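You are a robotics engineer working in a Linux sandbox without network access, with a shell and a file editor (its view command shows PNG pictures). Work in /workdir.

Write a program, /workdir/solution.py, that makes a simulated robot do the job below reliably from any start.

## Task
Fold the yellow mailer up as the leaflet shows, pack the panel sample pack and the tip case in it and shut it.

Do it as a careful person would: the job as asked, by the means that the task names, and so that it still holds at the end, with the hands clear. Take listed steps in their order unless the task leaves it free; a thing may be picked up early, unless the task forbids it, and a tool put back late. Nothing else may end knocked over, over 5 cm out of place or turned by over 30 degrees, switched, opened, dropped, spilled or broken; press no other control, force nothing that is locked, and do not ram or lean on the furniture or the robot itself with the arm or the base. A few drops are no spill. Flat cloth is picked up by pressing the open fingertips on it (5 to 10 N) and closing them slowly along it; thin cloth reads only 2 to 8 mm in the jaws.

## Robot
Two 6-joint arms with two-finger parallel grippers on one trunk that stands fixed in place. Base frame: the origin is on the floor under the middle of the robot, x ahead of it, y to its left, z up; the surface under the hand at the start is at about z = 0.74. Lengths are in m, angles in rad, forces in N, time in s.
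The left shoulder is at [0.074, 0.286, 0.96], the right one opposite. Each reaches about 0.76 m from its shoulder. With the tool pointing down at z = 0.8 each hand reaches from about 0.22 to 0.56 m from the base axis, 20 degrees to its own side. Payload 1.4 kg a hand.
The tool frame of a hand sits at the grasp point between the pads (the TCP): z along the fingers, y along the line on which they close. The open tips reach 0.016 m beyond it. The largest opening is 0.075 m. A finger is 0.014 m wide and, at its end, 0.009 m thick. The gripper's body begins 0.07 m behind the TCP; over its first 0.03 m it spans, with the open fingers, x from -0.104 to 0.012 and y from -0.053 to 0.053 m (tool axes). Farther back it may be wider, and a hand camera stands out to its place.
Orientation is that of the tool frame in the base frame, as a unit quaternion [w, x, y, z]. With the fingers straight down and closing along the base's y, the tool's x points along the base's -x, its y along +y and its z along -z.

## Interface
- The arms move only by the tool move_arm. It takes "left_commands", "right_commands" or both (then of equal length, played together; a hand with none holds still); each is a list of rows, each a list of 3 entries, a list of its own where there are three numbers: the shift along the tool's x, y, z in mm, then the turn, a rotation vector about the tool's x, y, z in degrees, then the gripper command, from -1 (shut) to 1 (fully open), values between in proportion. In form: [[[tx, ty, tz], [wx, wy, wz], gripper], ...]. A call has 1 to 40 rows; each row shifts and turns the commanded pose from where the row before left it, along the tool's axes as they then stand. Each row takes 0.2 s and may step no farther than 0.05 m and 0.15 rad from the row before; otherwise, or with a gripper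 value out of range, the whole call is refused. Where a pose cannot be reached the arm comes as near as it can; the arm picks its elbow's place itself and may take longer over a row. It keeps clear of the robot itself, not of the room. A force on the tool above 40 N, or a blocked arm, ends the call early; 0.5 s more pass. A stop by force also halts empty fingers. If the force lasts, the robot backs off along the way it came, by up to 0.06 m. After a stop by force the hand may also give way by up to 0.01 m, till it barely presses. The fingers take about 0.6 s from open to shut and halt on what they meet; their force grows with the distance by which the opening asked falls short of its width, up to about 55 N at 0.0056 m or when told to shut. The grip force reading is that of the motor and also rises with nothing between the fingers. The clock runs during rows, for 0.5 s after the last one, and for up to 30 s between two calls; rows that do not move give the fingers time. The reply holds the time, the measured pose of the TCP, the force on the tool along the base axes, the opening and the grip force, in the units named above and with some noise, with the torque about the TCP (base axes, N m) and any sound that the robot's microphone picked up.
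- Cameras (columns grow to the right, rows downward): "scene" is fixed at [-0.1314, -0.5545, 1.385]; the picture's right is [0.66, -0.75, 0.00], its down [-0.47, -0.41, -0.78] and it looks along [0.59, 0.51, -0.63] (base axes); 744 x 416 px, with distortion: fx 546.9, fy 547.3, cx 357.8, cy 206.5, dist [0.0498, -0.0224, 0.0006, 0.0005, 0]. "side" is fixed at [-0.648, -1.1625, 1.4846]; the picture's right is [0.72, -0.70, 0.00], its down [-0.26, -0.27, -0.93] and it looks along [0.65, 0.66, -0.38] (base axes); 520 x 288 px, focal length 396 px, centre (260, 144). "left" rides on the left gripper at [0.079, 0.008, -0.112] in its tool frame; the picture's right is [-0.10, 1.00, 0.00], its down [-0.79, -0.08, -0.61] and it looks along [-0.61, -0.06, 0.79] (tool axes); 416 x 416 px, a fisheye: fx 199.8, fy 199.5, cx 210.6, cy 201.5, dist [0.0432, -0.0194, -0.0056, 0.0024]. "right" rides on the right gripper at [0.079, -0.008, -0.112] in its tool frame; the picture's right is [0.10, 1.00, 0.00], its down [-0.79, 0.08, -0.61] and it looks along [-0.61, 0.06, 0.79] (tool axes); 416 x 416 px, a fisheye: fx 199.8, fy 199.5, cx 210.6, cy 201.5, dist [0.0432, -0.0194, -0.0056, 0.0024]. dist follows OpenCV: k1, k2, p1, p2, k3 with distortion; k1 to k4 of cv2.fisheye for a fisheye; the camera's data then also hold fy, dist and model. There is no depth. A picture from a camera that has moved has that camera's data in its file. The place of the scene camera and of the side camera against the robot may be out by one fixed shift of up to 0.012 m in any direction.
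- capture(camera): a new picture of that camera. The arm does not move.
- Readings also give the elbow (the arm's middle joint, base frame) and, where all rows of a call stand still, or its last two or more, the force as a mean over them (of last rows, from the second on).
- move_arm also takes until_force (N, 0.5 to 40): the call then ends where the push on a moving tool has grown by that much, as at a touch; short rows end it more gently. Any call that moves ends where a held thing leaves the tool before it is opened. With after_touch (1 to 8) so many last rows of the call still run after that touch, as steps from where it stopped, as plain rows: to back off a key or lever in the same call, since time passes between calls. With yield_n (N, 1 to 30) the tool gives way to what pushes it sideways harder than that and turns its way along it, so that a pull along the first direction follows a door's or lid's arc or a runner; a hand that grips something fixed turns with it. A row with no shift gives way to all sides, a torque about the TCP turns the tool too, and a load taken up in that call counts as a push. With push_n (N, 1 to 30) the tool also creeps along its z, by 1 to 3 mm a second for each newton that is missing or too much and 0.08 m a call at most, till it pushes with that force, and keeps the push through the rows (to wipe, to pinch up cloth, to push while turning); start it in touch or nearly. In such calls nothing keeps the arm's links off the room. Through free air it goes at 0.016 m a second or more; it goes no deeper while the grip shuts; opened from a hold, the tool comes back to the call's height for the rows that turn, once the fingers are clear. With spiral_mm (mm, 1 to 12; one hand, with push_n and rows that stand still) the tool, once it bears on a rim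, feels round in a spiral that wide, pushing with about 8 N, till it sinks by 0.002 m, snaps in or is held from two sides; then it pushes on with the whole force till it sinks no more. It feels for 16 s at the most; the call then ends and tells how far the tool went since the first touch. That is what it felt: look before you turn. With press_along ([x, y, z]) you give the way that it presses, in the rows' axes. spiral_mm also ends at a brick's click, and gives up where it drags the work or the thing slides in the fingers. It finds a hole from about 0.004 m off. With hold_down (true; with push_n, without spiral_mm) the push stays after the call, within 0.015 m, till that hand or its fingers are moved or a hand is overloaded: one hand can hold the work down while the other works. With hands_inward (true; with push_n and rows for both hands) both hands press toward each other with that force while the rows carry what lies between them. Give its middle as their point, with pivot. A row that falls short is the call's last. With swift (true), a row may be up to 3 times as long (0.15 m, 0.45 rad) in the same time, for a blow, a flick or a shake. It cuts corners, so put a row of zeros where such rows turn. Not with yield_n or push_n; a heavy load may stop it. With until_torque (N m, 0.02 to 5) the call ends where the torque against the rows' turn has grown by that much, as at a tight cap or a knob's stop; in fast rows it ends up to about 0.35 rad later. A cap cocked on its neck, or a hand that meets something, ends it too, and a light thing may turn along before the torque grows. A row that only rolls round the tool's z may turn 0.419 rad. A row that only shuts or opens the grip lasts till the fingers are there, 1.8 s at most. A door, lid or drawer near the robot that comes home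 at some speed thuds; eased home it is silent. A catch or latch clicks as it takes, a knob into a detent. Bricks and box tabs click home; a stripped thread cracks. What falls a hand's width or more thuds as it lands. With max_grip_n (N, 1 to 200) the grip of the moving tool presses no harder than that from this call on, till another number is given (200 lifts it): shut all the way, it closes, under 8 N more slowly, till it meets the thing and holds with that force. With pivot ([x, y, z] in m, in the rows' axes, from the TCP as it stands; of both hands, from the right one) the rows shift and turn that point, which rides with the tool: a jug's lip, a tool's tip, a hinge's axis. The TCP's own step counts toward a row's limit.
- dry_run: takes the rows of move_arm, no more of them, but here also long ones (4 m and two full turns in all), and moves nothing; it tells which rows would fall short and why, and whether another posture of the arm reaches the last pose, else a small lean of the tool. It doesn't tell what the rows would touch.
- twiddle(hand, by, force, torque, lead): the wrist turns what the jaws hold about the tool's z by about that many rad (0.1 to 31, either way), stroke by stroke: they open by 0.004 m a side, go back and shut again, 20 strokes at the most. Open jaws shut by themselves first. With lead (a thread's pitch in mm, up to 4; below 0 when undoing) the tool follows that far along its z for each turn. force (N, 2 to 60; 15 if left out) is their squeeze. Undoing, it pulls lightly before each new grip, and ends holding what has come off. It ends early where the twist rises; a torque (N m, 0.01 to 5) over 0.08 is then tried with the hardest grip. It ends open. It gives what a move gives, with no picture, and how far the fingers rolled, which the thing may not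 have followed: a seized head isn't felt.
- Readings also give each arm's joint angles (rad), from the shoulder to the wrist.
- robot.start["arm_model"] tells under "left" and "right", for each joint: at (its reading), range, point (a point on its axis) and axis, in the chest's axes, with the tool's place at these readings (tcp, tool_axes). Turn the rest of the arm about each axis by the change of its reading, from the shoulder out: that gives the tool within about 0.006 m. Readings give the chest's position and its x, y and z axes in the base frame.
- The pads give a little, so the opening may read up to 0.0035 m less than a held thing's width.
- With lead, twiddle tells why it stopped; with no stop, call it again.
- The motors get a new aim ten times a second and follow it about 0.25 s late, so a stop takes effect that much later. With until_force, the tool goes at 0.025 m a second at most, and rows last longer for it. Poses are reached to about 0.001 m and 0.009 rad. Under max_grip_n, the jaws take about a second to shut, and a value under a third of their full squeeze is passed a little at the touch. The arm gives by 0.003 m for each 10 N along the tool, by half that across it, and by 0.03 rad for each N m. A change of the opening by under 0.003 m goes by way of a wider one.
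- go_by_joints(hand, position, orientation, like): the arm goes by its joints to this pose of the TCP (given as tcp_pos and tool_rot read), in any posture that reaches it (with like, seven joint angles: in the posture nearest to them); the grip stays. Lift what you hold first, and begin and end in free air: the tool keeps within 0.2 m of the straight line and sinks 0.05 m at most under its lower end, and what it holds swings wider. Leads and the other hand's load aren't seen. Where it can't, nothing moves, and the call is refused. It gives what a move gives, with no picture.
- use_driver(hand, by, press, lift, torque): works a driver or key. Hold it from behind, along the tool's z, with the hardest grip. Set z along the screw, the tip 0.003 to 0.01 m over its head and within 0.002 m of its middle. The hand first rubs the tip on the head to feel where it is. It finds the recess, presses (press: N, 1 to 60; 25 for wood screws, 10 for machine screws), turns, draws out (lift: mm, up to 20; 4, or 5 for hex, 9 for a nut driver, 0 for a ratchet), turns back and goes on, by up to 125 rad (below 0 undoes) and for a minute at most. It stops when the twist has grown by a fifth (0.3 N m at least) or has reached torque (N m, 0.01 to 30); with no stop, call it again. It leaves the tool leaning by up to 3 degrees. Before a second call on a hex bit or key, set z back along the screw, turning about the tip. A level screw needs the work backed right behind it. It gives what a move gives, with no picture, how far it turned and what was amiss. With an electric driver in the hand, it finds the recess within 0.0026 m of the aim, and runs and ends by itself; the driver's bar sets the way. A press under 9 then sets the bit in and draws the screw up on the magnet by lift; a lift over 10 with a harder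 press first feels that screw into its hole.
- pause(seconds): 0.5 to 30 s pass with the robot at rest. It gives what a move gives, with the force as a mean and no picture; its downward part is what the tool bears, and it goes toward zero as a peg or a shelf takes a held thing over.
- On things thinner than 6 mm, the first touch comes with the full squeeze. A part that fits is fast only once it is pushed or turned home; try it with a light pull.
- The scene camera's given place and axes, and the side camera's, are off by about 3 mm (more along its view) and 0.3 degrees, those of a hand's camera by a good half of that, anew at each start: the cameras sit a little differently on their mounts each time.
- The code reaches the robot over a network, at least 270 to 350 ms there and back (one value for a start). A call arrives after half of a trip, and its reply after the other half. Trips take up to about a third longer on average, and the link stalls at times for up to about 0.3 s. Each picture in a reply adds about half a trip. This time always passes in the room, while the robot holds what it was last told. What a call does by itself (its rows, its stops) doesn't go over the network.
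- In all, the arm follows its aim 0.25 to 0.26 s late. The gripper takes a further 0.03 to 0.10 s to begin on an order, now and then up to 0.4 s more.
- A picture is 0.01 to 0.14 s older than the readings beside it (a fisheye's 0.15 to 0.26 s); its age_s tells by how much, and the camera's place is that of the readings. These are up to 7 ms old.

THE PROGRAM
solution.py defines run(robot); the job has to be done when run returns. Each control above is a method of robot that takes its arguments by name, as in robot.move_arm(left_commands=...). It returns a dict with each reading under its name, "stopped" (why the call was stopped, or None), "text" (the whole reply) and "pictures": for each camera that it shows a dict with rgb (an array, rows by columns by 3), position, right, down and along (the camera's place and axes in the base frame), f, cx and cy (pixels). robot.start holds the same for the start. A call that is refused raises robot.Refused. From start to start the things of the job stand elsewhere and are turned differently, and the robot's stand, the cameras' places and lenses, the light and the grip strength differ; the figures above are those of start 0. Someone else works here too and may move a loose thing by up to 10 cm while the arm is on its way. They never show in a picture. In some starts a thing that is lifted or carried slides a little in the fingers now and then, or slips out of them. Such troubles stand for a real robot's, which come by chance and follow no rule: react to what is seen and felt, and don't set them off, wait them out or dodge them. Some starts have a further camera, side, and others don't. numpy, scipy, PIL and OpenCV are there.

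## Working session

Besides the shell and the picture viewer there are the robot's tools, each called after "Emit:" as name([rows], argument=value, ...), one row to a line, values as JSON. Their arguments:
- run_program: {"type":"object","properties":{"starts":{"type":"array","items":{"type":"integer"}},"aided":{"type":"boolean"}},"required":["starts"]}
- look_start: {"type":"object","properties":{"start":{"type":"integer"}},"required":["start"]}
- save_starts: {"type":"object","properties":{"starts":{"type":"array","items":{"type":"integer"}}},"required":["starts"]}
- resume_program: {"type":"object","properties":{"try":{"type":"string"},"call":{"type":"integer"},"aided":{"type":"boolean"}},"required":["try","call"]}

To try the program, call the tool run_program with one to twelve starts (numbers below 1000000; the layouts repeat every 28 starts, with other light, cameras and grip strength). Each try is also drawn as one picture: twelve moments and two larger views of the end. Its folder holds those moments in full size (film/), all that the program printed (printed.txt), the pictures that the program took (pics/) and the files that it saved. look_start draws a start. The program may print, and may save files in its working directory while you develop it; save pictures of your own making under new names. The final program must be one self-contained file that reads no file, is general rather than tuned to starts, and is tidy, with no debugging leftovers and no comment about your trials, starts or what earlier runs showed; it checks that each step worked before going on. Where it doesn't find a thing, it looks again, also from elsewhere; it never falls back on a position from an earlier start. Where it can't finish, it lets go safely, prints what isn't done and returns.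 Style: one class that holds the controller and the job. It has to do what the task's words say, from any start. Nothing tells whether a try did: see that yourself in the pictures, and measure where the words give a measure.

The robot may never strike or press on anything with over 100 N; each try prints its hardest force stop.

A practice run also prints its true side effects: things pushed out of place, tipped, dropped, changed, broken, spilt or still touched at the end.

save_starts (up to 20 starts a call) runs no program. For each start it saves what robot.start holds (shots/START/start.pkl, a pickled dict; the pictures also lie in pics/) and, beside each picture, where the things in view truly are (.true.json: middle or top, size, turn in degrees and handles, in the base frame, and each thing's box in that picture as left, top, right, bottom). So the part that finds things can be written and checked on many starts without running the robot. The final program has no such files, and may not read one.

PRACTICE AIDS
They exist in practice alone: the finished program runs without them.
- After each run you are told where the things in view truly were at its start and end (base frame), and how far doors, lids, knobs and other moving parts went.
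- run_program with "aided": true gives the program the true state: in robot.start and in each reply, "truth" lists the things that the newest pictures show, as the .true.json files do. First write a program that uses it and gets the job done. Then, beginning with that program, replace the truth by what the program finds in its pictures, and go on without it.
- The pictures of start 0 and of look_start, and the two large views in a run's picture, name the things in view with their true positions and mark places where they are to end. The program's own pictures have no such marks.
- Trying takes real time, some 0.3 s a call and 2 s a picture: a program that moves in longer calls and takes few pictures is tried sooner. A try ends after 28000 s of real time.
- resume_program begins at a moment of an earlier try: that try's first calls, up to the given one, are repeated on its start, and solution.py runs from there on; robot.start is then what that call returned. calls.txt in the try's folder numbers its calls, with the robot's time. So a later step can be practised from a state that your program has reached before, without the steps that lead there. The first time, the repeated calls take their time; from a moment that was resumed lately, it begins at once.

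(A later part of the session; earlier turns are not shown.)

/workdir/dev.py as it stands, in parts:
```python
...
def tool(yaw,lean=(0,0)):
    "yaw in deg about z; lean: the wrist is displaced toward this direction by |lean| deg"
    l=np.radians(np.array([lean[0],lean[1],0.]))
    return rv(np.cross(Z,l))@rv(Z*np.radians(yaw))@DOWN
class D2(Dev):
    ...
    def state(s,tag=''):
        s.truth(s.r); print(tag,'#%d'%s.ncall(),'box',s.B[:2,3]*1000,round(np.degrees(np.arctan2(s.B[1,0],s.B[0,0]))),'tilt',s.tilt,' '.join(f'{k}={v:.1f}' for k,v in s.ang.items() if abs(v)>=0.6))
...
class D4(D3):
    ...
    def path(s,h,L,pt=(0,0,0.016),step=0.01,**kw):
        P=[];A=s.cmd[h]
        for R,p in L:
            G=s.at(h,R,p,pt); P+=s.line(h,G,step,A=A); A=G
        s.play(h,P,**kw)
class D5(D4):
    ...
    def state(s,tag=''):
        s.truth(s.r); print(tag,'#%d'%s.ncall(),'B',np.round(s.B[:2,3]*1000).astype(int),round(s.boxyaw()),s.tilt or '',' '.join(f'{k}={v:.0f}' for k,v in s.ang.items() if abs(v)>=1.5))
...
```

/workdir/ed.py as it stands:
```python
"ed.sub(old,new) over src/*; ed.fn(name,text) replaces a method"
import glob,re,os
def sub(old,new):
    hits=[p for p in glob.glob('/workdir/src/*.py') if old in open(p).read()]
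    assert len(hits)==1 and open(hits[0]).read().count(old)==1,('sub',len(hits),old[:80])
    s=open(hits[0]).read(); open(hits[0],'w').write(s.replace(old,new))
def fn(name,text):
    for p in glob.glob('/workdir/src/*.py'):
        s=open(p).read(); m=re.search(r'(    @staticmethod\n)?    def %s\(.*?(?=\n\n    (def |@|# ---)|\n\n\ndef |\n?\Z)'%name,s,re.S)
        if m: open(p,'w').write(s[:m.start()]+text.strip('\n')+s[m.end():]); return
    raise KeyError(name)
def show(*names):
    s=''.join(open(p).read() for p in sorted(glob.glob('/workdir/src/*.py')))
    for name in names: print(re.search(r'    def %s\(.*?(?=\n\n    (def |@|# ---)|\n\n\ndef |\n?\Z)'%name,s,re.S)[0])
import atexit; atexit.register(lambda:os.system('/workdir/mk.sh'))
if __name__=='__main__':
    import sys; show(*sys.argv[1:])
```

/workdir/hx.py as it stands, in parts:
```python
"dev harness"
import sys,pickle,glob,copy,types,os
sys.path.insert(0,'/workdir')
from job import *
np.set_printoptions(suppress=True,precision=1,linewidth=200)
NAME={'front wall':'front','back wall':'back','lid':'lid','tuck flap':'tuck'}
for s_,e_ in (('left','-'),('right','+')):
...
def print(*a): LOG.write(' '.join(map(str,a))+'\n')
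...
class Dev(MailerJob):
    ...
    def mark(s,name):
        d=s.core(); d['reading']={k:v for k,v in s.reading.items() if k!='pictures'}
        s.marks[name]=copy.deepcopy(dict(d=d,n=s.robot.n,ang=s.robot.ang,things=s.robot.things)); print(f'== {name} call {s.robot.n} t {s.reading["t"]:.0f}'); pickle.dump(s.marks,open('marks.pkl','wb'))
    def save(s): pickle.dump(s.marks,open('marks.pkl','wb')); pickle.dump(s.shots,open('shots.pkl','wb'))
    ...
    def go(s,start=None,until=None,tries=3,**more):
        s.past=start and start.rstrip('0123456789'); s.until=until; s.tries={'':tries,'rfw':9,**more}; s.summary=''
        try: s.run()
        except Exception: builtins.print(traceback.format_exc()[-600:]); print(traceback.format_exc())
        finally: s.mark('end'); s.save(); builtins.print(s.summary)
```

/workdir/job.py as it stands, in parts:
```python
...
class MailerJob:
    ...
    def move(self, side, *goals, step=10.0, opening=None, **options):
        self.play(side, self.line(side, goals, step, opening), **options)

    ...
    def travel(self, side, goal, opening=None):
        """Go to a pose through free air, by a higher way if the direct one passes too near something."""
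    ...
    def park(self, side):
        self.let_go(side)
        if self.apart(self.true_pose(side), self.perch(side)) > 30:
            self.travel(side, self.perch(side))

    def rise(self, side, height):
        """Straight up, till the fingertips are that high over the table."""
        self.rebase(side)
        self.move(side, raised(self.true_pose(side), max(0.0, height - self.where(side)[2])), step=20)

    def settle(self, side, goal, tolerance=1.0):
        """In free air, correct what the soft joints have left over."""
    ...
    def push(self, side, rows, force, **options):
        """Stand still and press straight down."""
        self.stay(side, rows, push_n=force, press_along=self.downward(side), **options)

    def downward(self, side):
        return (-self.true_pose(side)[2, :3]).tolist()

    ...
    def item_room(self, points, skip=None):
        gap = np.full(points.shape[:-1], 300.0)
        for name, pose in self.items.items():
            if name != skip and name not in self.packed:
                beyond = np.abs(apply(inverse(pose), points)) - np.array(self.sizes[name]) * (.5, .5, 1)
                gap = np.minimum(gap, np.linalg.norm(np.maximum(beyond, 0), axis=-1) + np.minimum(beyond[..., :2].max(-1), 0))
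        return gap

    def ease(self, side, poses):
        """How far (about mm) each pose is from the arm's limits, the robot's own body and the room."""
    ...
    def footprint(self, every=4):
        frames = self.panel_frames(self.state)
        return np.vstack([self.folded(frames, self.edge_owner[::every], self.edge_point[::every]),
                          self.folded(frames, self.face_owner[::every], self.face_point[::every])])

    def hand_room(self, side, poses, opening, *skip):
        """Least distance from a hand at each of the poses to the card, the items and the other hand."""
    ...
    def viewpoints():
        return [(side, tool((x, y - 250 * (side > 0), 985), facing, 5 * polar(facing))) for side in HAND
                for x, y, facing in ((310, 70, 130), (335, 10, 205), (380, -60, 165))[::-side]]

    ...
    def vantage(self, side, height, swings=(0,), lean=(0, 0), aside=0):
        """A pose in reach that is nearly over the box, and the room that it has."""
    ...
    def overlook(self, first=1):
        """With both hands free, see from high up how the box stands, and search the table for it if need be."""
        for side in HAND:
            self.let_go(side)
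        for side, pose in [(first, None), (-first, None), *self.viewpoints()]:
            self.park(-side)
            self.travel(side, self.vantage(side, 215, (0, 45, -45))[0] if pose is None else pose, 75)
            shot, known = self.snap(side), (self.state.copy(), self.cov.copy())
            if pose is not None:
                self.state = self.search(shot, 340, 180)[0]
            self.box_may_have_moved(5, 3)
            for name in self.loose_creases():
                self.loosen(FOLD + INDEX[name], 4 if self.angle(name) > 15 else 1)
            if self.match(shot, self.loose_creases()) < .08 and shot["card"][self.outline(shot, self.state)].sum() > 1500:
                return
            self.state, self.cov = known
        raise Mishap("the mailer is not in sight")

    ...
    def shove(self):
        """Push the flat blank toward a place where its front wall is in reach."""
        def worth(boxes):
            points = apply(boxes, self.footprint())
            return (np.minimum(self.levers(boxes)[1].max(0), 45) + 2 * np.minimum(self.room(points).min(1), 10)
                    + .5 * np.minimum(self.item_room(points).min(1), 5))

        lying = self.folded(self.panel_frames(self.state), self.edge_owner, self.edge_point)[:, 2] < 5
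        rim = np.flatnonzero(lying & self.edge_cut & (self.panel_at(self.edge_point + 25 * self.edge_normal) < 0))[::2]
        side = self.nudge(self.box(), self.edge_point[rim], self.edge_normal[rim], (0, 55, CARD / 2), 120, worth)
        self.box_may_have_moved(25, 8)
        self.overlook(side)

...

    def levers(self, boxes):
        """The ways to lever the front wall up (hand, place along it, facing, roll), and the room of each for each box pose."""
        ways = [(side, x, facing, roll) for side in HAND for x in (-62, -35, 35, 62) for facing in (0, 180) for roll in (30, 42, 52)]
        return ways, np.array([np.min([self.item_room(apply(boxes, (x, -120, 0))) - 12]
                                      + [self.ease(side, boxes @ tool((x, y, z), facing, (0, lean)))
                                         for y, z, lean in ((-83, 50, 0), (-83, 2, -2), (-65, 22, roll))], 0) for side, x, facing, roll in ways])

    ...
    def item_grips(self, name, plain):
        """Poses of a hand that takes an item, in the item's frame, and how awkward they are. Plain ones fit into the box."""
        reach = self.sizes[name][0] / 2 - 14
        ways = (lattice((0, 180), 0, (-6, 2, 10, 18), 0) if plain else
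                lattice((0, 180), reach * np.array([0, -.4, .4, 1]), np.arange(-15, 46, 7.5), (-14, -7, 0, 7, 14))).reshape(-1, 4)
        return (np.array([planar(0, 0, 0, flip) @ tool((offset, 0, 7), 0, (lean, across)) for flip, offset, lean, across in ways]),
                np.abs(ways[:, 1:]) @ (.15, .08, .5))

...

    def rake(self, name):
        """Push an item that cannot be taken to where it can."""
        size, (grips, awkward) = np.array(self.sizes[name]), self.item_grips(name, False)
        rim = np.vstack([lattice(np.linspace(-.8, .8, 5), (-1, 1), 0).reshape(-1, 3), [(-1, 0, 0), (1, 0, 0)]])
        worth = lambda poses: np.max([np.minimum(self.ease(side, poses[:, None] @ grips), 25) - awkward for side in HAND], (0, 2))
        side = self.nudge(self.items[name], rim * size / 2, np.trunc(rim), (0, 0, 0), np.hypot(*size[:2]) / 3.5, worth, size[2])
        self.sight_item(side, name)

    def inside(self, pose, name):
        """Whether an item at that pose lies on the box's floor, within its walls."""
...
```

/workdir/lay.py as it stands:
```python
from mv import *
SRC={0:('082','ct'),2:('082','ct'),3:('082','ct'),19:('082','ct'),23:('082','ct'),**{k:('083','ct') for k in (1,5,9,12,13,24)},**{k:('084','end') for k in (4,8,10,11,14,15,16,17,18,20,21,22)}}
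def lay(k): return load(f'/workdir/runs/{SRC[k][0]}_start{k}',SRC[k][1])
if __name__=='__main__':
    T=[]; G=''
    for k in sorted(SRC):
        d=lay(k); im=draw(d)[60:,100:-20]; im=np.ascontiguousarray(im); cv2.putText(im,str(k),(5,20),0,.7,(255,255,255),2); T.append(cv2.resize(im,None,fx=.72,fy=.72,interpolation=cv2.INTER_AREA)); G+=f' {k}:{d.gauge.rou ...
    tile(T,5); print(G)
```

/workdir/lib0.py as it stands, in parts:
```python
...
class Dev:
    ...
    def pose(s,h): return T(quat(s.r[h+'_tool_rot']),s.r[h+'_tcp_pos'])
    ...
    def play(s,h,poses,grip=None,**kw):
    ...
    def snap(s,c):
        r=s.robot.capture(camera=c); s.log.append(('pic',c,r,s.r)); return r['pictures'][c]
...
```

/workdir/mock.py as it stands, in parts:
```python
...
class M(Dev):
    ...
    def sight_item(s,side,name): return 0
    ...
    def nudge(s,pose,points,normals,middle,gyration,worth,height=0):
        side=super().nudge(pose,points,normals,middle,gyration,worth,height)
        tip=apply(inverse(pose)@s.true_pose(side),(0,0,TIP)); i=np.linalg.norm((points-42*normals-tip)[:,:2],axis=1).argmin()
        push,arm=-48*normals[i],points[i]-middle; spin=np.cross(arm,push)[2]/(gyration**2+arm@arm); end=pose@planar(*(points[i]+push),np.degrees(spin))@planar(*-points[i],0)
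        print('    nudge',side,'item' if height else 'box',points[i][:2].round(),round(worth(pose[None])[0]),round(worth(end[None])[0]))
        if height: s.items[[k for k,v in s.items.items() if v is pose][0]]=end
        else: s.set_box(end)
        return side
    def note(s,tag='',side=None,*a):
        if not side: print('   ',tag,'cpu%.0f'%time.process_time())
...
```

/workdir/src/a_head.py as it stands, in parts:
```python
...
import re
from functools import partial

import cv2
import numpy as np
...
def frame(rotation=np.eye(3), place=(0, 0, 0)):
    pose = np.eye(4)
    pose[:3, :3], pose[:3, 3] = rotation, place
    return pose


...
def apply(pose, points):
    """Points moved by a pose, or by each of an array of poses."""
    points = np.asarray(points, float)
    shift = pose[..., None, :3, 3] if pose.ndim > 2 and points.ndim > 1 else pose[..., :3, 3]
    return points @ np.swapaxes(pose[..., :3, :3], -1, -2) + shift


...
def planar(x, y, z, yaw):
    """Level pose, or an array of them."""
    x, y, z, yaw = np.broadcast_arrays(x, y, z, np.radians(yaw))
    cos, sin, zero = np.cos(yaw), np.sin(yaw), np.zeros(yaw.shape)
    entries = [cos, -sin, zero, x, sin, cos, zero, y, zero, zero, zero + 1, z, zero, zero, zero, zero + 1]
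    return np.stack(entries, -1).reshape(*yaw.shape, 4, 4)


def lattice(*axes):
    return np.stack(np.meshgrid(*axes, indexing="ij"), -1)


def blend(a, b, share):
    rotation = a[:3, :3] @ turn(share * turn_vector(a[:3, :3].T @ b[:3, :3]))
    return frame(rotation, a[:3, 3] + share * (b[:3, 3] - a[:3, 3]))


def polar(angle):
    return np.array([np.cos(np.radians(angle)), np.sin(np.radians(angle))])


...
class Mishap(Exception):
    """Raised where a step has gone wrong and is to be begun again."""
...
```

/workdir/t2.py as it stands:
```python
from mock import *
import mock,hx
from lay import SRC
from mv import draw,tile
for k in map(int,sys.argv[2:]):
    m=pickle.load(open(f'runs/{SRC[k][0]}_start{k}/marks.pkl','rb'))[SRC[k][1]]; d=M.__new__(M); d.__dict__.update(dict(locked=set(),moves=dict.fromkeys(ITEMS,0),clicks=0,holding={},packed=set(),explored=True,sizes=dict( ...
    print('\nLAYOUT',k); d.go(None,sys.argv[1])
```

```bash
cd /workdir && export MALLOC_TRIM_THRESHOLD_=1000000000 MALLOC_MMAP_THRESHOLD_=1000000000 OPENBLAS_NUM_THREADS=1 && cat > e1.py <<'E'
from ed import *
fn('nudge','''
    def nudge(self, pose, points, normals, middle, gyration, merit, height=0):
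        """Push a thing along the table, at that point of its rim which brings it nearest to a pose of high merit."""
        goals = pose @ planar(*lattice(np.arange(-120, 121, 20), np.arange(-120, 121, 20), 0, np.arange(-45, 46, 15)).reshape(-1, 4).T)
        pushes, arms = -50 * normals, points - middle
        spins = np.cross(arms, pushes)[:, 2] / (gyration ** 2 + (arms ** 2).sum(1))
        ends = pose @ planar(*(points + pushes).T, np.degrees(spins)) @ planar(*(-points).T, 0)
        marks = [(gyration, 0, 0), (-gyration, 0, 0)]
        far = np.linalg.norm(apply(ends, marks)[:, None] - apply(goals, marks), axis=-1).mean(-1)
        values, plans = (merit(goals) - far).max(1) + merit(ends) / 10, []
        points, ways = apply(pose, points * (1, 1, 0)), -normals @ pose[:3, :3].T
        for side in HAND:
            strokes, costs = [], []
            for point, way, value in zip(points, ways, values):
                bearing = np.degrees(np.arctan2(*(self.arms[side]["points"][0] - point)[1::-1]))
                shifts = np.array([frame(place=way * along + UP * up) for along, up in ((-20 - height, 60), (-20 - height, 7), (46, 7))])
                for lean in [size * way[:2] for size in (7, 18)] + [size * polar(bearing) for size in (25, 42) if height]:
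                    strokes += [shifts @ tool(point, facing, lean) for facing in bearing + np.arange(-100, 101, 25)]
                    costs += [np.linalg.norm(lean) / 10 - value] * 9
            strokes = np.array(strokes)
            rooms = self.ease(side, strokes).min(1)
            costs = np.array(costs) - np.minimum(rooms, 15) / 3
            fit = (index for index in np.argsort(costs) if rooms[index] > 2 and self.hand_room(side, strokes[index, 1], 0) > 3)
            plans += [(costs[index], side, strokes[index]) for index in islice(fit, 1)]
        if not plans:
            raise Mishap("no place to push at is in reach")
        _, side, (above, start, end) = min(plans)
        self.park(-side)
        self.travel(side, above, 0)
        self.move(side, start)
        self.settle(side, start)
        self.push(side, 7, 3)
        shift = frame(place=end[:3, 3] - start[:3, 3])
        self.play(side, [(blend(self.command[side], shift @ self.command[side], k / 14), 0) for k in range(1, 15)],
                  push_n=3, press_along=self.downward(side))
        self.note("nudged", side)
        self.rise(side, 60)
        return side
''')
sub('from functools import partial\n','from functools import partial\nfrom itertools import islice\n')
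sub('''        def worth(boxes):
            points = apply(boxes, self.footprint())
            return (np.minimum(self.levers(boxes)[1].max(0), 45) + 2 * np.minimum(self.room(points).min(1), 10)
                    + .5 * np.minimum(self.item_room(points).min(1), 5))
''','''        def merit(boxes):
            points = apply(boxes, self.footprint())
            return 4 * np.minimum(self.levers(boxes, [30])[1].max(0), 20) + 3 * np.minimum(self.room(points).min(1), 5)
''')
sub('(0, 55, CARD / 2), 120, worth)','(0, 55, CARD / 2), 120, merit)')
sub('def levers(self, boxes):','def levers(self, boxes, rolls=(30, 42, 52)):')
sub('for facing in (0, 180) for roll in (30, 42, 52)]','for facing in (0, 180) for roll in rolls]')
fn('rake','''
    def rake(self, name):
        """Push an item that cannot be taken to where it can."""
        size, grips = np.array(self.sizes[name]), self.item_grips(name, True)[0]
        rim = np.vstack([lattice(np.linspace(-.8, .8, 5), (-1, 1), 0).reshape(-1, 3), [(-1, 0, 0), (1, 0, 0)]])
        merit = lambda poses: 4 * np.minimum(np.max([self.ease(side, poses[:, None] @ grips) for side in HAND], (0, 2)), 12)
        side = self.nudge(self.items[name], rim * size / 2, np.trunc(rim), (0, 0, 0), np.hypot(*size[:2]) / 3.5, merit, size[2])
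        self.sight_item(side, name)
''')
sub('''        for side, pose in [(first, None), (-first, None), *self.viewpoints()]:
            self.park(-side)
            self.travel(side, self.vantage(side, 215, (0, 45, -45))[0] if pose is None else pose, 75)
            shot, known = self.snap(side), (self.state.copy(), self.cov.copy())
            if pose is not None:
''','''        for side, pose in [(first, None), (-first, None), *self.viewpoints()]:
            view, room = self.vantage(side, 215, (0, 45, -45)) if pose is None else (pose, 1)
            if room < 0:
                continue
            self.park(-side)
            self.travel(side, view, 75)
            shot, known = self.snap(side), (self.state.copy(), self.cov.copy())
            if pose is not None:
''')
E
python3 e1.py; sed -i 's/points-42\*normals-tip/points-46*normals-tip/' mock.py; time python3 t2.py sl 2
```

```text
LAYOUT 2
fm rfw     nudge 1 box [108. 134.] -109 -109
   overlook room [-30, 22]
rfw2     nudge 1 box [144. -55.] -109 -18
   overlook room [-26, 21]
rfw3     nudge 1 box [ 119. -105.] -18 95
   overlook room [-27, 17]
rfw4 rfw5 fbw     stage tip case 37 [ 245. -480.] cpu20
    stage sample pack 20 [410.  30.] cpu30
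    carry 1 ('front', -1, 1) [ 324. -161.  742.  -76.]
    room book 8 [ 324. -161.  742.  -76.] cpu50
    room front 15 [ 325. -160.  742.  -76.] cpu51
ffw     room front 15 [ 325. -160.  742.  -76.] cpu51
flbe     carry 1 ('upright front', 1, 1) [ 340. -240.  742.  -86.]
    room ears 8 [ 340. -240.  742.  -86.] cpu60
flfe frbe     stage sample pack 35 [ 590. -195.] cpu68
    carry -1 ('upright front', -1, 1) [355. -60. 742. -86.]
    room ears 19 [355. -60. 742. -86.] cpu74
frfe rrw     carry -1 ('upright front', -1, 1) [ 400. -200.  742.  -96.]
    room roll 23 [ 400. -200.  742.  -96.] cpu80
  short -1 5 ['roll_side', 'take', 'grip_back_ear', 'move']
  short -1 5 ['take', 'grip_back_ear', 'settle', 'move']
  short -1 5 ['take', 'grip_back_ear', 'settle', 'move']
  short -1 5 ['take', 'grip_back_ear', 'settle', 'move']
rlw     carry 1 ('wall', 1, 1) [ 385. -220.  742.  -86.]
    room roll 21 [ 385. -220.  742.  -86.] cpu85
ptc     room pack 25 [ 385. -220.  742.  -86.] cpu86
    packed [ 4. 27.] cpu87
psp     carry -1 ('wall', -1, 1) [ 310. -300.  742. -136.]
    room pack 22 [ 310. -300.  742. -136.] cpu91
    packed [  4. -14.] cpu92
frw     carry -1 ('wall', -1, 1) [ 355. -220.  742. -126.]
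    room wing 23 [ 355. -220.  742. -126.] cpu94
ftf     carry -1 ('wall', -1, 1) [ 385. -240.  742.  -76.]
    room tuck 28 [ 385. -240.  742.  -76.] cpu95
   overlook room [-25, 19]
flw     room wing 34 [ 385. -240.  742.  -76.] cpu97
sl     carry 1 ('wall', 1, 1) [ 370. -220.  742.  -86.]
    room shut 22 [ 370. -220.  742.  -86.] cpu100
   overlook room [-26, 17]
!! Not done: shutting the lid
Not done: shutting the lid
end  fm:0 rfw:5 fbw:1 ffw:1 flbe:1 flfe:1 frbe:1 frfe:1 rrw:1 rlw:1 ptc:1 psp:1 frw:1 ftf:1 flw:1 sl:1
real	1m59.179s
user	1m40.244s
sys	0m0.802s
```

```bash
cd /workdir && python3 - <<'E'
s=open('hx.py').read()
s=s.replace('import sys,pickle,glob,copy,types,os\n','import sys,pickle,glob,copy,types,os,ctypes,time\nT0=time.time(); _c=ctypes.CDLL("libc.so.6"); _c.mallopt(-1,1<<30); _c.mallopt(-3,32<<20)\n')
s=s.replace('''t {s.reading["t"]:.0f}'); pickle.dump(s.marks,open('marks.pkl','wb'))''','''t {s.reading["t"]:.0f} cpu {time.process_time():.0f} wall {time.time()-T0:.0f}')''')
s=s.replace("from job import *\n","from job import *\ncv2.setNumThreads(1)\n")
open('hx.py','w').write(s)
E
cat > solution.py <<'E'
import sys; sys.path.insert(0,'/workdir')
from hx import *
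def run(robot):
  print(os.cpu_count(),os.environ.get('OPENBLAS_NUM_THREADS'),os.uname().nodename)
  d=Dev(robot); d.go(tries=4)
E
hostname; nproc; df -h /workdir | tail -1; free -g | head -2
```

```text
2
/dev/vda        252G  2.8G   79G   4% /
               total        used        free      shared  buff/cache   available
Mem:               3           0           3           0           0           3
bash: hostname: command not found
```

Emit:
run_program(starts=[0,1,2,4,9,11,13,17,21,23,24,19], aided=true)

```text
start 0: the program ran to its end; ended at 1900 s after 771 calls; force stops 2, the hardest at 40 N; side effects: none; picture: runs/085_start0/film.png
truly, at the start (base frame, m): yellow mailer middle [0.332, -0.103, 0.741], turned 138.0 degrees; panel sample pack middle [0.489, 0.055, 0.749], turned 30.0 degrees; yellow mailer inside top [0.329, -0.106, 0.743], turned 138.0 degrees; tip case middle [0.597, -0.129, 0.748], turned 121.0 degrees; yellow mailer left back ear middle [0.358, -0.236, 0.741], turned to 0.0 degrees (shut 90.0, open 0.0); yellow mailer back wall middle [0.276, -0.165, 0.741], turned to -0.0 degrees (shut 90.0, open 0.0); yellow mailer left lid wing middle [0.294, -0.292, 0.741], turned to 0.0 degrees (shut 90.0, open 0.0); yellow mailer right front ear middle [0.307, 0.031, 0.741], turned to -0.0 degrees (shut 90.0, open 0.0); yellow mailer left outer wall middle [0.42, -0.182, 0.741], turned to -0.0 degrees (shut 90.0, open 0.0); yellow mailer right wall top middle [0.22, -0.002, 0.741], turned to -0.0 degrees (shut 90.0, open 0.0); yellow mailer right inner wall middle [0.196, 0.02, 0.741], turned to -0.0 degrees (shut 90.0, open 0.0); yellow mailer lid middle [0.221, -0.226, 0.741], turned to -0.0 degrees (shut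 90.0, open 0.0); yellow mailer right outer wall middle [0.245, -0.024, 0.741], turned to -0.0 degrees (shut 90.0, open 0.0); yellow mailer left wall top middle [0.444, -0.204, 0.741], turned to 0.0 degrees (shut 90.0, open 0.0); yellow mailer left inner wall middle [0.468, -0.225, 0.741], turned to 0.0 degrees (shut 90.0, open 0.0); yellow mailer left front ear middle [0.468, -0.115, 0.741], turned to -0.0 degrees (shut 90.0, open 0.0)
truly, at the end (base frame, m): yellow mailer middle [0.36, -0.122, 0.741], turned -85.0 degrees; panel sample pack middle [0.34, -0.114, 0.752], turned -85.0 degrees; yellow mailer inside top [0.364, -0.122, 0.743], turned -85.0 degrees; tip case middle [0.39, -0.124, 0.751], turned 94.0 degrees; yellow mailer right lid wing middle [0.409, -0.193, 0.855], turned to 97.4 degrees (shut 90.0, open 0.0); yellow mailer tuck flap middle [0.416, -0.118, 0.927], turned to 36.1 degrees (shut 90.0, open 0.0); yellow mailer right wall top middle [0.367, -0.207, 0.801], turned to 85.5 degrees (shut 90.0, open 0.0); driver card middle [0.191, -0.424, 0.76], turned -130.0 degrees; yellow mailer right front ear middle [0.335, -0.21, 0.771], turned to 89.4 degrees (shut 90.0, open 0.0); yellow mailer right outer wall middle [0.367, -0.211, 0.771], turned to 89.5 degrees (shut 90.0, open 0.0); yellow mailer right inner wall middle [0.367, -0.204, 0.772], turned to 94.7 degrees (shut 90.0, open 0.0); wire spool middle [0.124, -0.477, 0.757], turned -135.0 degrees; yellow mailer lid middle [0.424, -0.117, 0.852], turned to -0.7 degrees (shut 90.0, open 0.0); yellow mailer front wall middle [0.304, -0.127, 0.771], turned to 85.7 degrees (shut 90.0, open 0.0); pressure washer middle [0.046, -0.414, 0.744], turned -135.0 degrees; yellow mailer back wall middle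 [0.417, -0.118, 0.771], turned to 85.1 degrees (shut 90.0, open 0.0)
truly, parts that move: yellow mailer left back ear turns from 90 (shut) to 0 (open) degrees: 0 at the start, 0 to 0 on the way, 0 at the end; yellow mailer back wall turns from 90 (shut) to 0 (open) degrees: -0 at the start, -0 to -0 on the way, -0 at the end; yellow mailer left lid wing turns from 90 (shut) to 0 (open) degrees: 0 at the start, 0 to 0 on the way, 0 at the end; yellow mailer right front ear turns from 90 (shut) to 0 (open) degrees: -0 at the start, -0 to -0 on the way, -0 at the end; yellow mailer left outer wall turns from 90 (shut) to 0 (open) degrees: -0 at the start, -0 to -0 on the way, 0 at the end; yellow mailer right wall top turns from 90 (shut) to 0 (open) degrees: -0 at the start, -0 to -0 on the way, -0 at the end; yellow mailer right inner wall turns from 90 (shut) to 0 (open) degrees: -0 at the start, -0 to -0 on the way, -0 at the end; yellow mailer lid turns from 90 (shut) to 0 (open) degrees: -0 at the start, -0 to -0 on the way, -0 at the end
While raising the front wall: stopped in row 5 (right hand): the force on the tool passed 
While raising the front wall: stopped in row 5 (right hand): the force on the tool passed 
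While packing the sample pack: the left arm fell short.
While folding the left wing: stopped in row 10 (left hand): the arm was blocked.
While folding the left wing: stopped in row 10 (left hand): the arm was blocked.
While folding the left wing: stopped in row 11 (left hand): the arm was blocked.
While folding the left wing: stopped in row 11 (left hand): the arm was blocked.
Not done: folding the left wing, shutting the lid
 fm:1 rfw:5 fbw:1 ffw:1 flbe:1 flfe:1 frbe:1 frfe:1 rrw:2 rlw:1 ptc:1 psp:2 frw:1 ftf:2 flw:4

start 1: the program ran to its end; ended at 547 s after 211 calls; force stops 1, the hardest at 40 N; side effects: none; picture: runs/085_start1/film.png
truly, at the start (base frame, m): yellow mailer middle [0.287, -0.122, 0.741], turned -132.0 degrees; panel sample pack middle [0.623, -0.005, 0.749], turned -141.0 degrees; yellow mailer inside top [0.29, -0.125, 0.743], turned -132.0 degrees; tip case middle [0.505, -0.025, 0.748], turned 100.0 degrees; yellow mailer back wall middle [0.349, -0.179, 0.741], turned to -0.0 degrees (shut 90.0, open 0.0); yellow mailer lid middle [0.41, -0.234, 0.741], turned to -0.0 degrees (shut 90.0, open 0.0); yellow mailer right back ear middle [0.275, -0.258, 0.741], turned to 0.0 degrees (shut 90.0, open 0.0); yellow mailer right lid wing middle [0.344, -0.307, 0.741], turned to 0.0 degrees (shut 90.0, open 0.0); yellow mailer right outer wall middle [0.208, -0.21, 0.741], turned to -0.0 degrees (shut 90.0, open 0.0); yellow mailer left front ear middle [0.299, 0.013, 0.741], turned to -0.0 degrees (shut 90.0, open 0.0); yellow mailer left back ear middle [0.421, -0.097, 0.741], turned to 0.0 degrees (shut 90.0, open 0.0); yellow mailer left lid wing middle [0.476, -0.161, 0.741], turned to 0.0 degrees (shut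 90.0, open 0.0); yellow mailer tuck flap middle [0.468, -0.286, 0.741], turned to -0.0 degrees (shut 90.0, open 0.0); yellow mailer right wall top middle [0.186, -0.234, 0.741], turned to 0.0 degrees (shut 90.0, open 0.0); yellow mailer left inner wall middle [0.41, 0.013, 0.741], turned to 0.0 degrees (shut 90.0, open 0.0); yellow mailer left wall top middle [0.388, -0.011, 0.741], turned to 0.0 degrees (shut 90.0, open 0.0)
truly, at the end (base frame, m): yellow mailer middle [0.273, -0.102, 0.742], turned -125.0 degrees; panel sample pack middle [0.273, -0.458, 0.749], turned 61.0 degrees; yellow mailer inside top [0.276, -0.104, 0.743], turned -125.0 degrees; tip case middle [0.393, -0.468, 0.748], turned 122.0 degrees; driver card middle [0.191, -0.424, 0.76], turned -130.0 degrees; yellow mailer right back ear middle [0.278, -0.238, 0.742], turned to 0.0 degrees (shut 90.0, open 0.0); yellow mailer right lid wing middle [0.352, -0.278, 0.742], turned to 0.1 degrees (shut 90.0, open 0.0); yellow mailer right inner wall middle [0.168, -0.251, 0.742], turned to -0.0 degrees (shut 90.0, open 0.0); yellow mailer right wall top middle [0.186, -0.225, 0.742], turned to -0.0 degrees (shut 90.0, open 0.0); yellow mailer right outer wall middle [0.205, -0.198, 0.742], turned to 0.0 degrees (shut 90.0, open 0.0); wire spool middle [0.124, -0.477, 0.757], turned -135.0 degrees; yellow mailer right front ear middle [0.145, -0.144, 0.75], turned to 0.3 degrees (shut 90.0, open 0.0); yellow mailer back wall middle [0.342, -0.15, 0.742], turned to -0.1 degrees (shut 90.0, open 0.0); yellow mailer lid middle [0.408, -0.197, 0.742], turned to 0.1 degrees (shut 90.0, open 0.0); yellow mailer tuck flap middle [0.472, -0.242, 0.742], turned to 0.0 degrees (shut 90.0, open 0.0); yellow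 mailer left front ear middle [0.27, 0.034, 0.75], turned to 0.2 degrees (shut 90.0, open 0.0)
truly, parts that move: yellow mailer back wall turns from 90 (shut) to 0 (open) degrees: -0 at the start, -0 to -0 on the way, -0 at the end; yellow mailer lid turns from 90 (shut) to 0 (open) degrees: -0 at the start, -0 to -0 on the way, -0 at the end; yellow mailer right back ear turns from 90 (shut) to 0 (open) degrees: 0 at the start, 0 to 0 on the way, 0 at the end; yellow mailer right lid wing turns from 90 (shut) to 0 (open) degrees: 0 at the start, 0 to 0 on the way, 0 at the end; yellow mailer right outer wall turns from 90 (shut) to 0 (open) degrees: -0 at the start, -0 to -0 on the way, -0 at the end; yellow mailer left front ear turns from 90 (shut) to 0 (open) degrees: -0 at the start, -0 to 0.3 on the way, 0.3 at the end; yellow mailer left back ear turns from 90 (shut) to 0 (open) degrees: 0 at the start, 0 to 0 on the way, 0 at the end; yellow mailer left lid wing turns from 90 (shut) to 0 (open) degrees: 0 at the start, 0 to 0 on the way, 0 at the end
While raising the front wall: stopped in row 5 (right hand): the force on the tool passed 
While folding the back wall: the right arm fell short.
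While folding the back wall: the right hand missed the front.
While folding the back wall: the right hand missed the front.
While folding the back wall: the right hand missed the front.
Not done: folding the back wall, folding the front wall, folding the left back ear, foldin
 fm:1 rfw:4 fbw:4

start 2: the program ran to its end; ended at 431 s after 143 calls; force stops 6, the hardest at 48 N; side effects: none; picture: runs/085_start2/film.png
truly, at the start (base frame, m): yellow mailer middle [0.264, -0.273, 0.741], turned -97.0 degrees; panel sample pack middle [0.328, -0.032, 0.749], turned 83.0 degrees; yellow mailer inside top [0.268, -0.274, 0.743], turned -97.0 degrees; tip case middle [0.451, -0.114, 0.748], turned 148.0 degrees; yellow mailer left inner wall middle [0.285, -0.091, 0.741], turned to 0.0 degrees (shut 90.0, open 0.0); yellow mailer left wall top middle [0.281, -0.123, 0.741], turned to 0.0 degrees (shut 90.0, open 0.0); yellow mailer left outer wall middle [0.278, -0.156, 0.741], turned to 0.0 degrees (shut 90.0, open 0.0); yellow mailer left front ear middle [0.195, -0.156, 0.741], turned to -0.0 degrees (shut 90.0, open 0.0); yellow mailer left back ear middle [0.358, -0.175, 0.741], turned to 0.0 degrees (shut 90.0, open 0.0); yellow mailer back wall middle [0.347, -0.283, 0.741], turned to -0.0 degrees (shut 90.0, open 0.0); yellow mailer front wall middle [0.181, -0.264, 0.741], turned to 0.0 degrees (shut 90.0, open 0.0); yellow mailer right outer wall middle [0.251, -0.391, 0.741], turned to -0.0 degrees (shut 90.0, open 0.0); yellow mailer left lid wing middle [0.44, -0.194, 0.741], turned to 0.0 degrees (shut 90.0, open 0.0); yellow mailer right back ear middle [0.333, -0.391, 0.741], turned to 0.0 degrees (shut 90.0, open 0.0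); yellow mailer right front ear middle [0.17, -0.372, 0.741], turned to -0.0 degrees (shut 90.0, open 0.0); yellow mailer right wall top middle [0.247, -0.423, 0.741], turned to 0.0 degrees (shut 90.0, open 0.0)
truly, at the end (base frame, m): yellow mailer middle [0.347, -0.249, 0.742], turned -83.0 degrees; panel sample pack middle [0.334, 0.0, 0.749], turned 94.0 degrees; yellow mailer inside top [0.351, -0.248, 0.743], turned -83.0 degrees; tip case middle [0.459, -0.086, 0.748], turned 178.0 degrees; yellow mailer right front ear middle [0.279, -0.367, 0.742], turned to 0.5 degrees (shut 90.0, open 0.0); yellow mailer front wall middle [0.264, -0.259, 0.742], turned to 0.1 degrees (shut 90.0, open 0.0); yellow mailer right outer wall middle [0.361, -0.366, 0.742], turned to 0.0 degrees (shut 90.0, open 0.0); yellow mailer right wall top middle [0.365, -0.399, 0.742], turned to 0.1 degrees (shut 90.0, open 0.0); yellow mailer right inner wall middle [0.369, -0.431, 0.742], turned to 0.0 degrees (shut 90.0, open 0.0); driver card middle [0.156, -0.53, 0.76], turned -130.0 degrees; yellow mailer left front ear middle [0.252, -0.151, 0.742], turned to 0.1 degrees (shut 90.0, open 0.0); yellow mailer right back ear middle [0.442, -0.347, 0.742], turned to 0.0 degrees (shut 90.0, open 0.0); yellow mailer back wall middle [0.43, -0.239, 0.742], turned to -0.0 degrees (shut 90.0, open 0.0); yellow mailer left outer wall middle [0.333, -0.132, 0.742], turned to 0.1 degrees (shut 90.0, open 0.0); yellow mailer left wall top middle [0.329, -0.099, 0.742], turned to 0.0 degrees (shut 90.0, open 0.0); wire spool middle [0.088, -0.583, 0.757], turned -135.0 degrees
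truly, parts that move: yellow mailer left inner wall turns from 90 (shut) to 0 (open) degrees: 0 at the start, 0 to 0 on the way, 0 at the end; yellow mailer left wall top turns from 90 (shut) to 0 (open) degrees: 0 at the start, 0 to 0 on the way, 0 at the end; yellow mailer left outer wall turns from 90 (shut) to 0 (open) degrees: 0 at the start, 0 to 0 on the way, 0 at the end; yellow mailer left front ear turns from 90 (shut) to 0 (open) degrees: -0 at the start, -0 to -0 on the way, -0 at the end; yellow mailer left back ear turns from 90 (shut) to 0 (open) degrees: 0 at the start, 0 to 0 on the way, 0 at the end; yellow mailer back wall turns from 90 (shut) to 0 (open) degrees: -0 at the start, -0 to -0 on the way, -0 at the end; yellow mailer front wall turns from 90 (shut) to 0 (open) degrees: 0 at the start, 0 to 0 on the way, 0 at the end; yellow mailer right outer wall turns from 90 (shut) to 0 (open) degrees: -0 at the start, -0 to -0 on the way, -0 at the end
While raising the front wall: stopped in row 3 (right hand): the force on the tool passed 
While raising the front wall: stopped in row 3 (right hand): the force on the tool passed 
While raising the front wall: stopped in row 3 (right hand): the force on the tool passed 
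While raising the front wall: stopped in row 3 (right hand): the force on the tool passed 
While raising the front wall: stopped in row 3 (right hand): the force on the tool passed 
While raising the front wall: stopped in row 3 (right hand): the force on the tool passed 
Not done: raising the front wall, folding the back wall, folding the front wall, folding t
 fm:1 rfw:9

start 4: the program ran to its end; ended at 1160 s after 340 calls; force stops 0; side effects: none; picture: runs/085_start4/film.png
truly, at the start (base frame, m): yellow mailer middle [0.41, -0.002, 0.744], turned -107.0 degrees; panel sample pack middle [0.35, 0.218, 0.749], turned 174.0 degrees; yellow mailer inside top [0.414, -0.003, 0.746], turned -107.0 degrees; tip case middle [0.49, 0.281, 0.748], turned -126.0 degrees; yellow mailer left front ear middle [0.362, 0.125, 0.746], turned to -0.0 degrees (shut 90.0, open 0.0); yellow mailer left inner wall middle [0.463, 0.173, 0.747], turned to -0.0 degrees (shut 90.0, open 0.0); yellow mailer right front ear middle [0.3, -0.083, 0.742], turned to 0.9 degrees (shut 90.0, open 0.0); yellow mailer left wall top middle [0.453, 0.142, 0.747], turned to -0.0 degrees (shut 90.0, open 0.0); yellow mailer left outer wall middle [0.444, 0.111, 0.747], turned to -0.5 degrees (shut 90.0, open 0.0); yellow mailer front wall middle [0.33, 0.022, 0.744], turned to -0.0 degrees (shut 90.0, open 0.0); yellow mailer right outer wall middle [0.376, -0.115, 0.742], turned to 1.0 degrees (shut 90.0, open 0.0); yellow mailer right wall top middle [0.366, -0.147, 0.742], turned to 0.2 degrees (shut 90.0, open 0.0); yellow mailer right inner wall middle [0.357, -0.178, 0.742], turned to 0.1 degrees (shut 90.0, open 0.0); yellow mailer right back ear middle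 [0.457, -0.13, 0.742], turned to 0.6 degrees (shut 90.0, open 0.0); yellow mailer left back ear middle [0.52, 0.078, 0.747], turned to -0.0 degrees (shut 90.0, open 0.0); yellow mailer back wall middle [0.49, -0.026, 0.744], turned to -0.4 degrees (shut 90.0, open 0.0)
truly, at the end (base frame, m): yellow mailer middle [0.326, -0.024, 0.764], turned -71.0 degrees; panel sample pack middle [0.378, 0.3, 0.758], turned 153.0 degrees; yellow mailer inside top [0.33, -0.023, 0.763], turned -71.0 degrees; tip case middle [0.455, 0.315, 0.748], turned -145.0 degrees; feed gear middle [0.28, -0.38, 0.744], turned -90.0 degrees; brake disc middle [0.295, -0.315, 0.744], turned -90.0 degrees; feed gear middle [0.28, -0.44, 0.744], turned -90.0 degrees; yellow mailer right front ear middle [0.302, -0.147, 0.81], turned to -1.2 degrees (shut 90.0, open 0.0); brake nut middle [0.351, -0.282, 0.747], turned -98.0 degrees; yellow mailer left inner wall middle [0.267, 0.149, 0.764], turned to -0.1 degrees (shut 90.0, open 0.0); pressure washer middle [0.375, -0.36, 0.744], turned -90.0 degrees; feed roller middle [0.28, -0.5, 0.745], turned -90.0 degrees; yellow mailer left front ear middle [0.232, 0.058, 0.811], turned to 0.1 degrees (shut 90.0, open 0.0); yellow mailer left wall top middle [0.277, 0.119, 0.764], turned to -0.1 degrees (shut 90.0, open 0.0); yellow mailer right inner wall middle [0.386, -0.197, 0.766], turned to 1.0 degrees (shut 90.0, open 0.0); yellow mailer left outer wall middle [0.288, 0.087, 0.764], turned to 0.6 degrees (shut 90.0, open 0.0)
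truly, parts that move: yellow mailer left front ear turns from 90 (shut) to 0 (open) degrees: -0 at the start, -0 to -0 on the way, -0 at the end; yellow mailer left inner wall turns from 90 (shut) to 0 (open) degrees: -0 at the start, -0 to -0 on the way, -0 at the end; yellow mailer right front ear turns from 90 (shut) to 0 (open) degrees: 0.9 at the start, 0.9 to 1.3 on the way, 1.3 at the end; yellow mailer left wall top turns from 90 (shut) to 0 (open) degrees: -0 at the start, -0 to -0 on the way, -0 at the end; yellow mailer left outer wall turns from 90 (shut) to 0 (open) degrees: -0.5 at the start, -0.5 to -0 on the way, -0.4 at the end; yellow mailer front wall turns from 90 (shut) to 0 (open) degrees: -0 at the start, -0 to 17.8 on the way, 17.8 at the end; yellow mailer right outer wall turns from 90 (shut) to 0 (open) degrees: 1 at the start, 1 to 1.4 on the way, 1 at the end; yellow mailer right wall top turns from 90 (shut) to 0 (open) degrees: 0.2 at the start, 0.2 to 0.2 on the way, 0.2 at the end
While folding the back wall: the mailer has moved.
While folding the back wall: the mailer has moved.
Not done: folding the back wall, folding the front wall, folding the left back ear, foldin
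 fm:1 rfw:5 fbw:4

start 9: the program ran to its end; ended at 1709 s after 674 calls; force stops 0; side effects: none; picture: runs/085_start9/film.png
truly, at the start (base frame, m): yellow mailer middle [0.316, -0.138, 0.741], turned -108.0 degrees; panel sample pack middle [0.489, 0.114, 0.749], turned -43.0 degrees; yellow mailer inside top [0.319, -0.139, 0.743], turned -108.0 degrees; tip case middle [0.663, -0.067, 0.748], turned 39.0 degrees; yellow mailer left front ear middle [0.271, -0.009, 0.741], turned to -0.0 degrees (shut 90.0, open 0.0); yellow mailer left inner wall middle [0.372, 0.037, 0.741], turned to 0.0 degrees (shut 90.0, open 0.0); yellow mailer left wall top middle [0.362, 0.006, 0.741], turned to 0.0 degrees (shut 90.0, open 0.0); yellow mailer left outer wall middle [0.352, -0.025, 0.741], turned to -0.0 degrees (shut 90.0, open 0.0); yellow mailer right outer wall middle [0.28, -0.25, 0.741], turned to -0.0 degrees (shut 90.0, open 0.0); yellow mailer front wall middle [0.236, -0.112, 0.741], turned to 0.0 degrees (shut 90.0, open 0.0); yellow mailer right front ear middle [0.204, -0.216, 0.741], turned to -0.0 degrees (shut 90.0, open 0.0); yellow mailer back wall middle [0.395, -0.163, 0.741], turned to -0.0 degrees (shut 90.0, open 0.0); yellow mailer right wall top middle [0.27, -0.281, 0.741], turned to 0.0 degrees (shut 90.0, open 0.0); yellow mailer right back ear middle [0.361, -0.266, 0.741], turned to 0.0 degrees (shut 90.0, open 0.0); yellow mailer right inner wall middle [0.26, -0.312, 0.741], turned to 0.0 degrees (shut 90.0, open 0.0); yellow mailer left back ear middle [0.427, -0.059, 0.741], turned to 0.0 degrees (shut 90.0, open 0.0)
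truly, at the end (base frame, m): yellow mailer middle [0.392, -0.105, 0.741], turned -78.0 degrees; panel sample pack middle [0.38, -0.115, 0.752], turned -77.0 degrees; yellow mailer inside top [0.396, -0.105, 0.743], turned -78.0 degrees; tip case middle [0.427, -0.102, 0.751], turned 106.0 degrees; driver card middle [0.191, -0.424, 0.76], turned -130.0 degrees; yellow mailer right lid wing middle [0.448, -0.174, 0.855], turned to 85.4 degrees (shut 90.0, open 0.0); yellow mailer tuck flap middle [0.44, -0.095, 0.925], turned to 40.9 degrees (shut 90.0, open 0.0); yellow mailer right wall top middle [0.41, -0.189, 0.801], turned to 86.7 degrees (shut 90.0, open 0.0); wire spool middle [0.124, -0.477, 0.757], turned -135.0 degrees; yellow mailer right front ear middle [0.378, -0.196, 0.771], turned to 89.4 degrees (shut 90.0, open 0.0); yellow mailer right outer wall middle [0.411, -0.192, 0.771], turned to 89.5 degrees (shut 90.0, open 0.0); yellow mailer right inner wall middle [0.409, -0.185, 0.772], turned to 92.6 degrees (shut 90.0, open 0.0); yellow mailer front wall middle [0.337, -0.118, 0.771], turned to 85.8 degrees (shut 90.0, open 0.0); yellow mailer lid middle [0.452, -0.092, 0.853], turned to 0.4 degrees (shut 90.0, open 0.0); yellow mailer left lid wing middle [0.43, 0.004, 0.853], turned to 0.2 degrees (shut 90.0, open 0.0); yellow mailer left wall top middle [0.373, -0.022, 0.801], turned to 89.6 degrees (shut 90.0, open 0.0)
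truly, parts that move: yellow mailer left front ear turns from 90 (shut) to 0 (open) degrees: -0 at the start, -0 to -0 on the way, 0 at the end; yellow mailer left inner wall turns from 90 (shut) to 0 (open) degrees: 0 at the start, 0 to 0 on the way, 0 at the end; yellow mailer left wall top turns from 90 (shut) to 0 (open) degrees: 0 at the start, 0 to 0 on the way, 0 at the end; yellow mailer left outer wall turns from 90 (shut) to 0 (open) degrees: -0 at the start, -0 to 0.1 on the way, 0.1 at the end; yellow mailer right outer wall turns from 90 (shut) to 0 (open) degrees: -0 at the start, -0 to -0 on the way, -0 at the end; yellow mailer front wall turns from 90 (shut) to 0 (open) degrees: 0 at the start, 0 to 35.1 on the way, 35.1 at the end; yellow mailer right front ear turns from 90 (shut) to 0 (open) degrees: -0 at the start, -0 to -0 on the way, -0 at the end; yellow mailer back wall turns from 90 (shut) to 0 (open) degrees: -0 at the start, -0 to -0 on the way, -0 at the end
While folding the back wall: the tip case is not in the right hand.
While folding the back wall: the right hand missed the front.
While folding the back wall: stopped in row 6 (right hand): the arm was blocked (arm near 
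While folding the left wing: stopped in row 9 (left hand): the arm was blocked.
While folding the left wing: stopped in row 9 (left hand): the arm was blocked.
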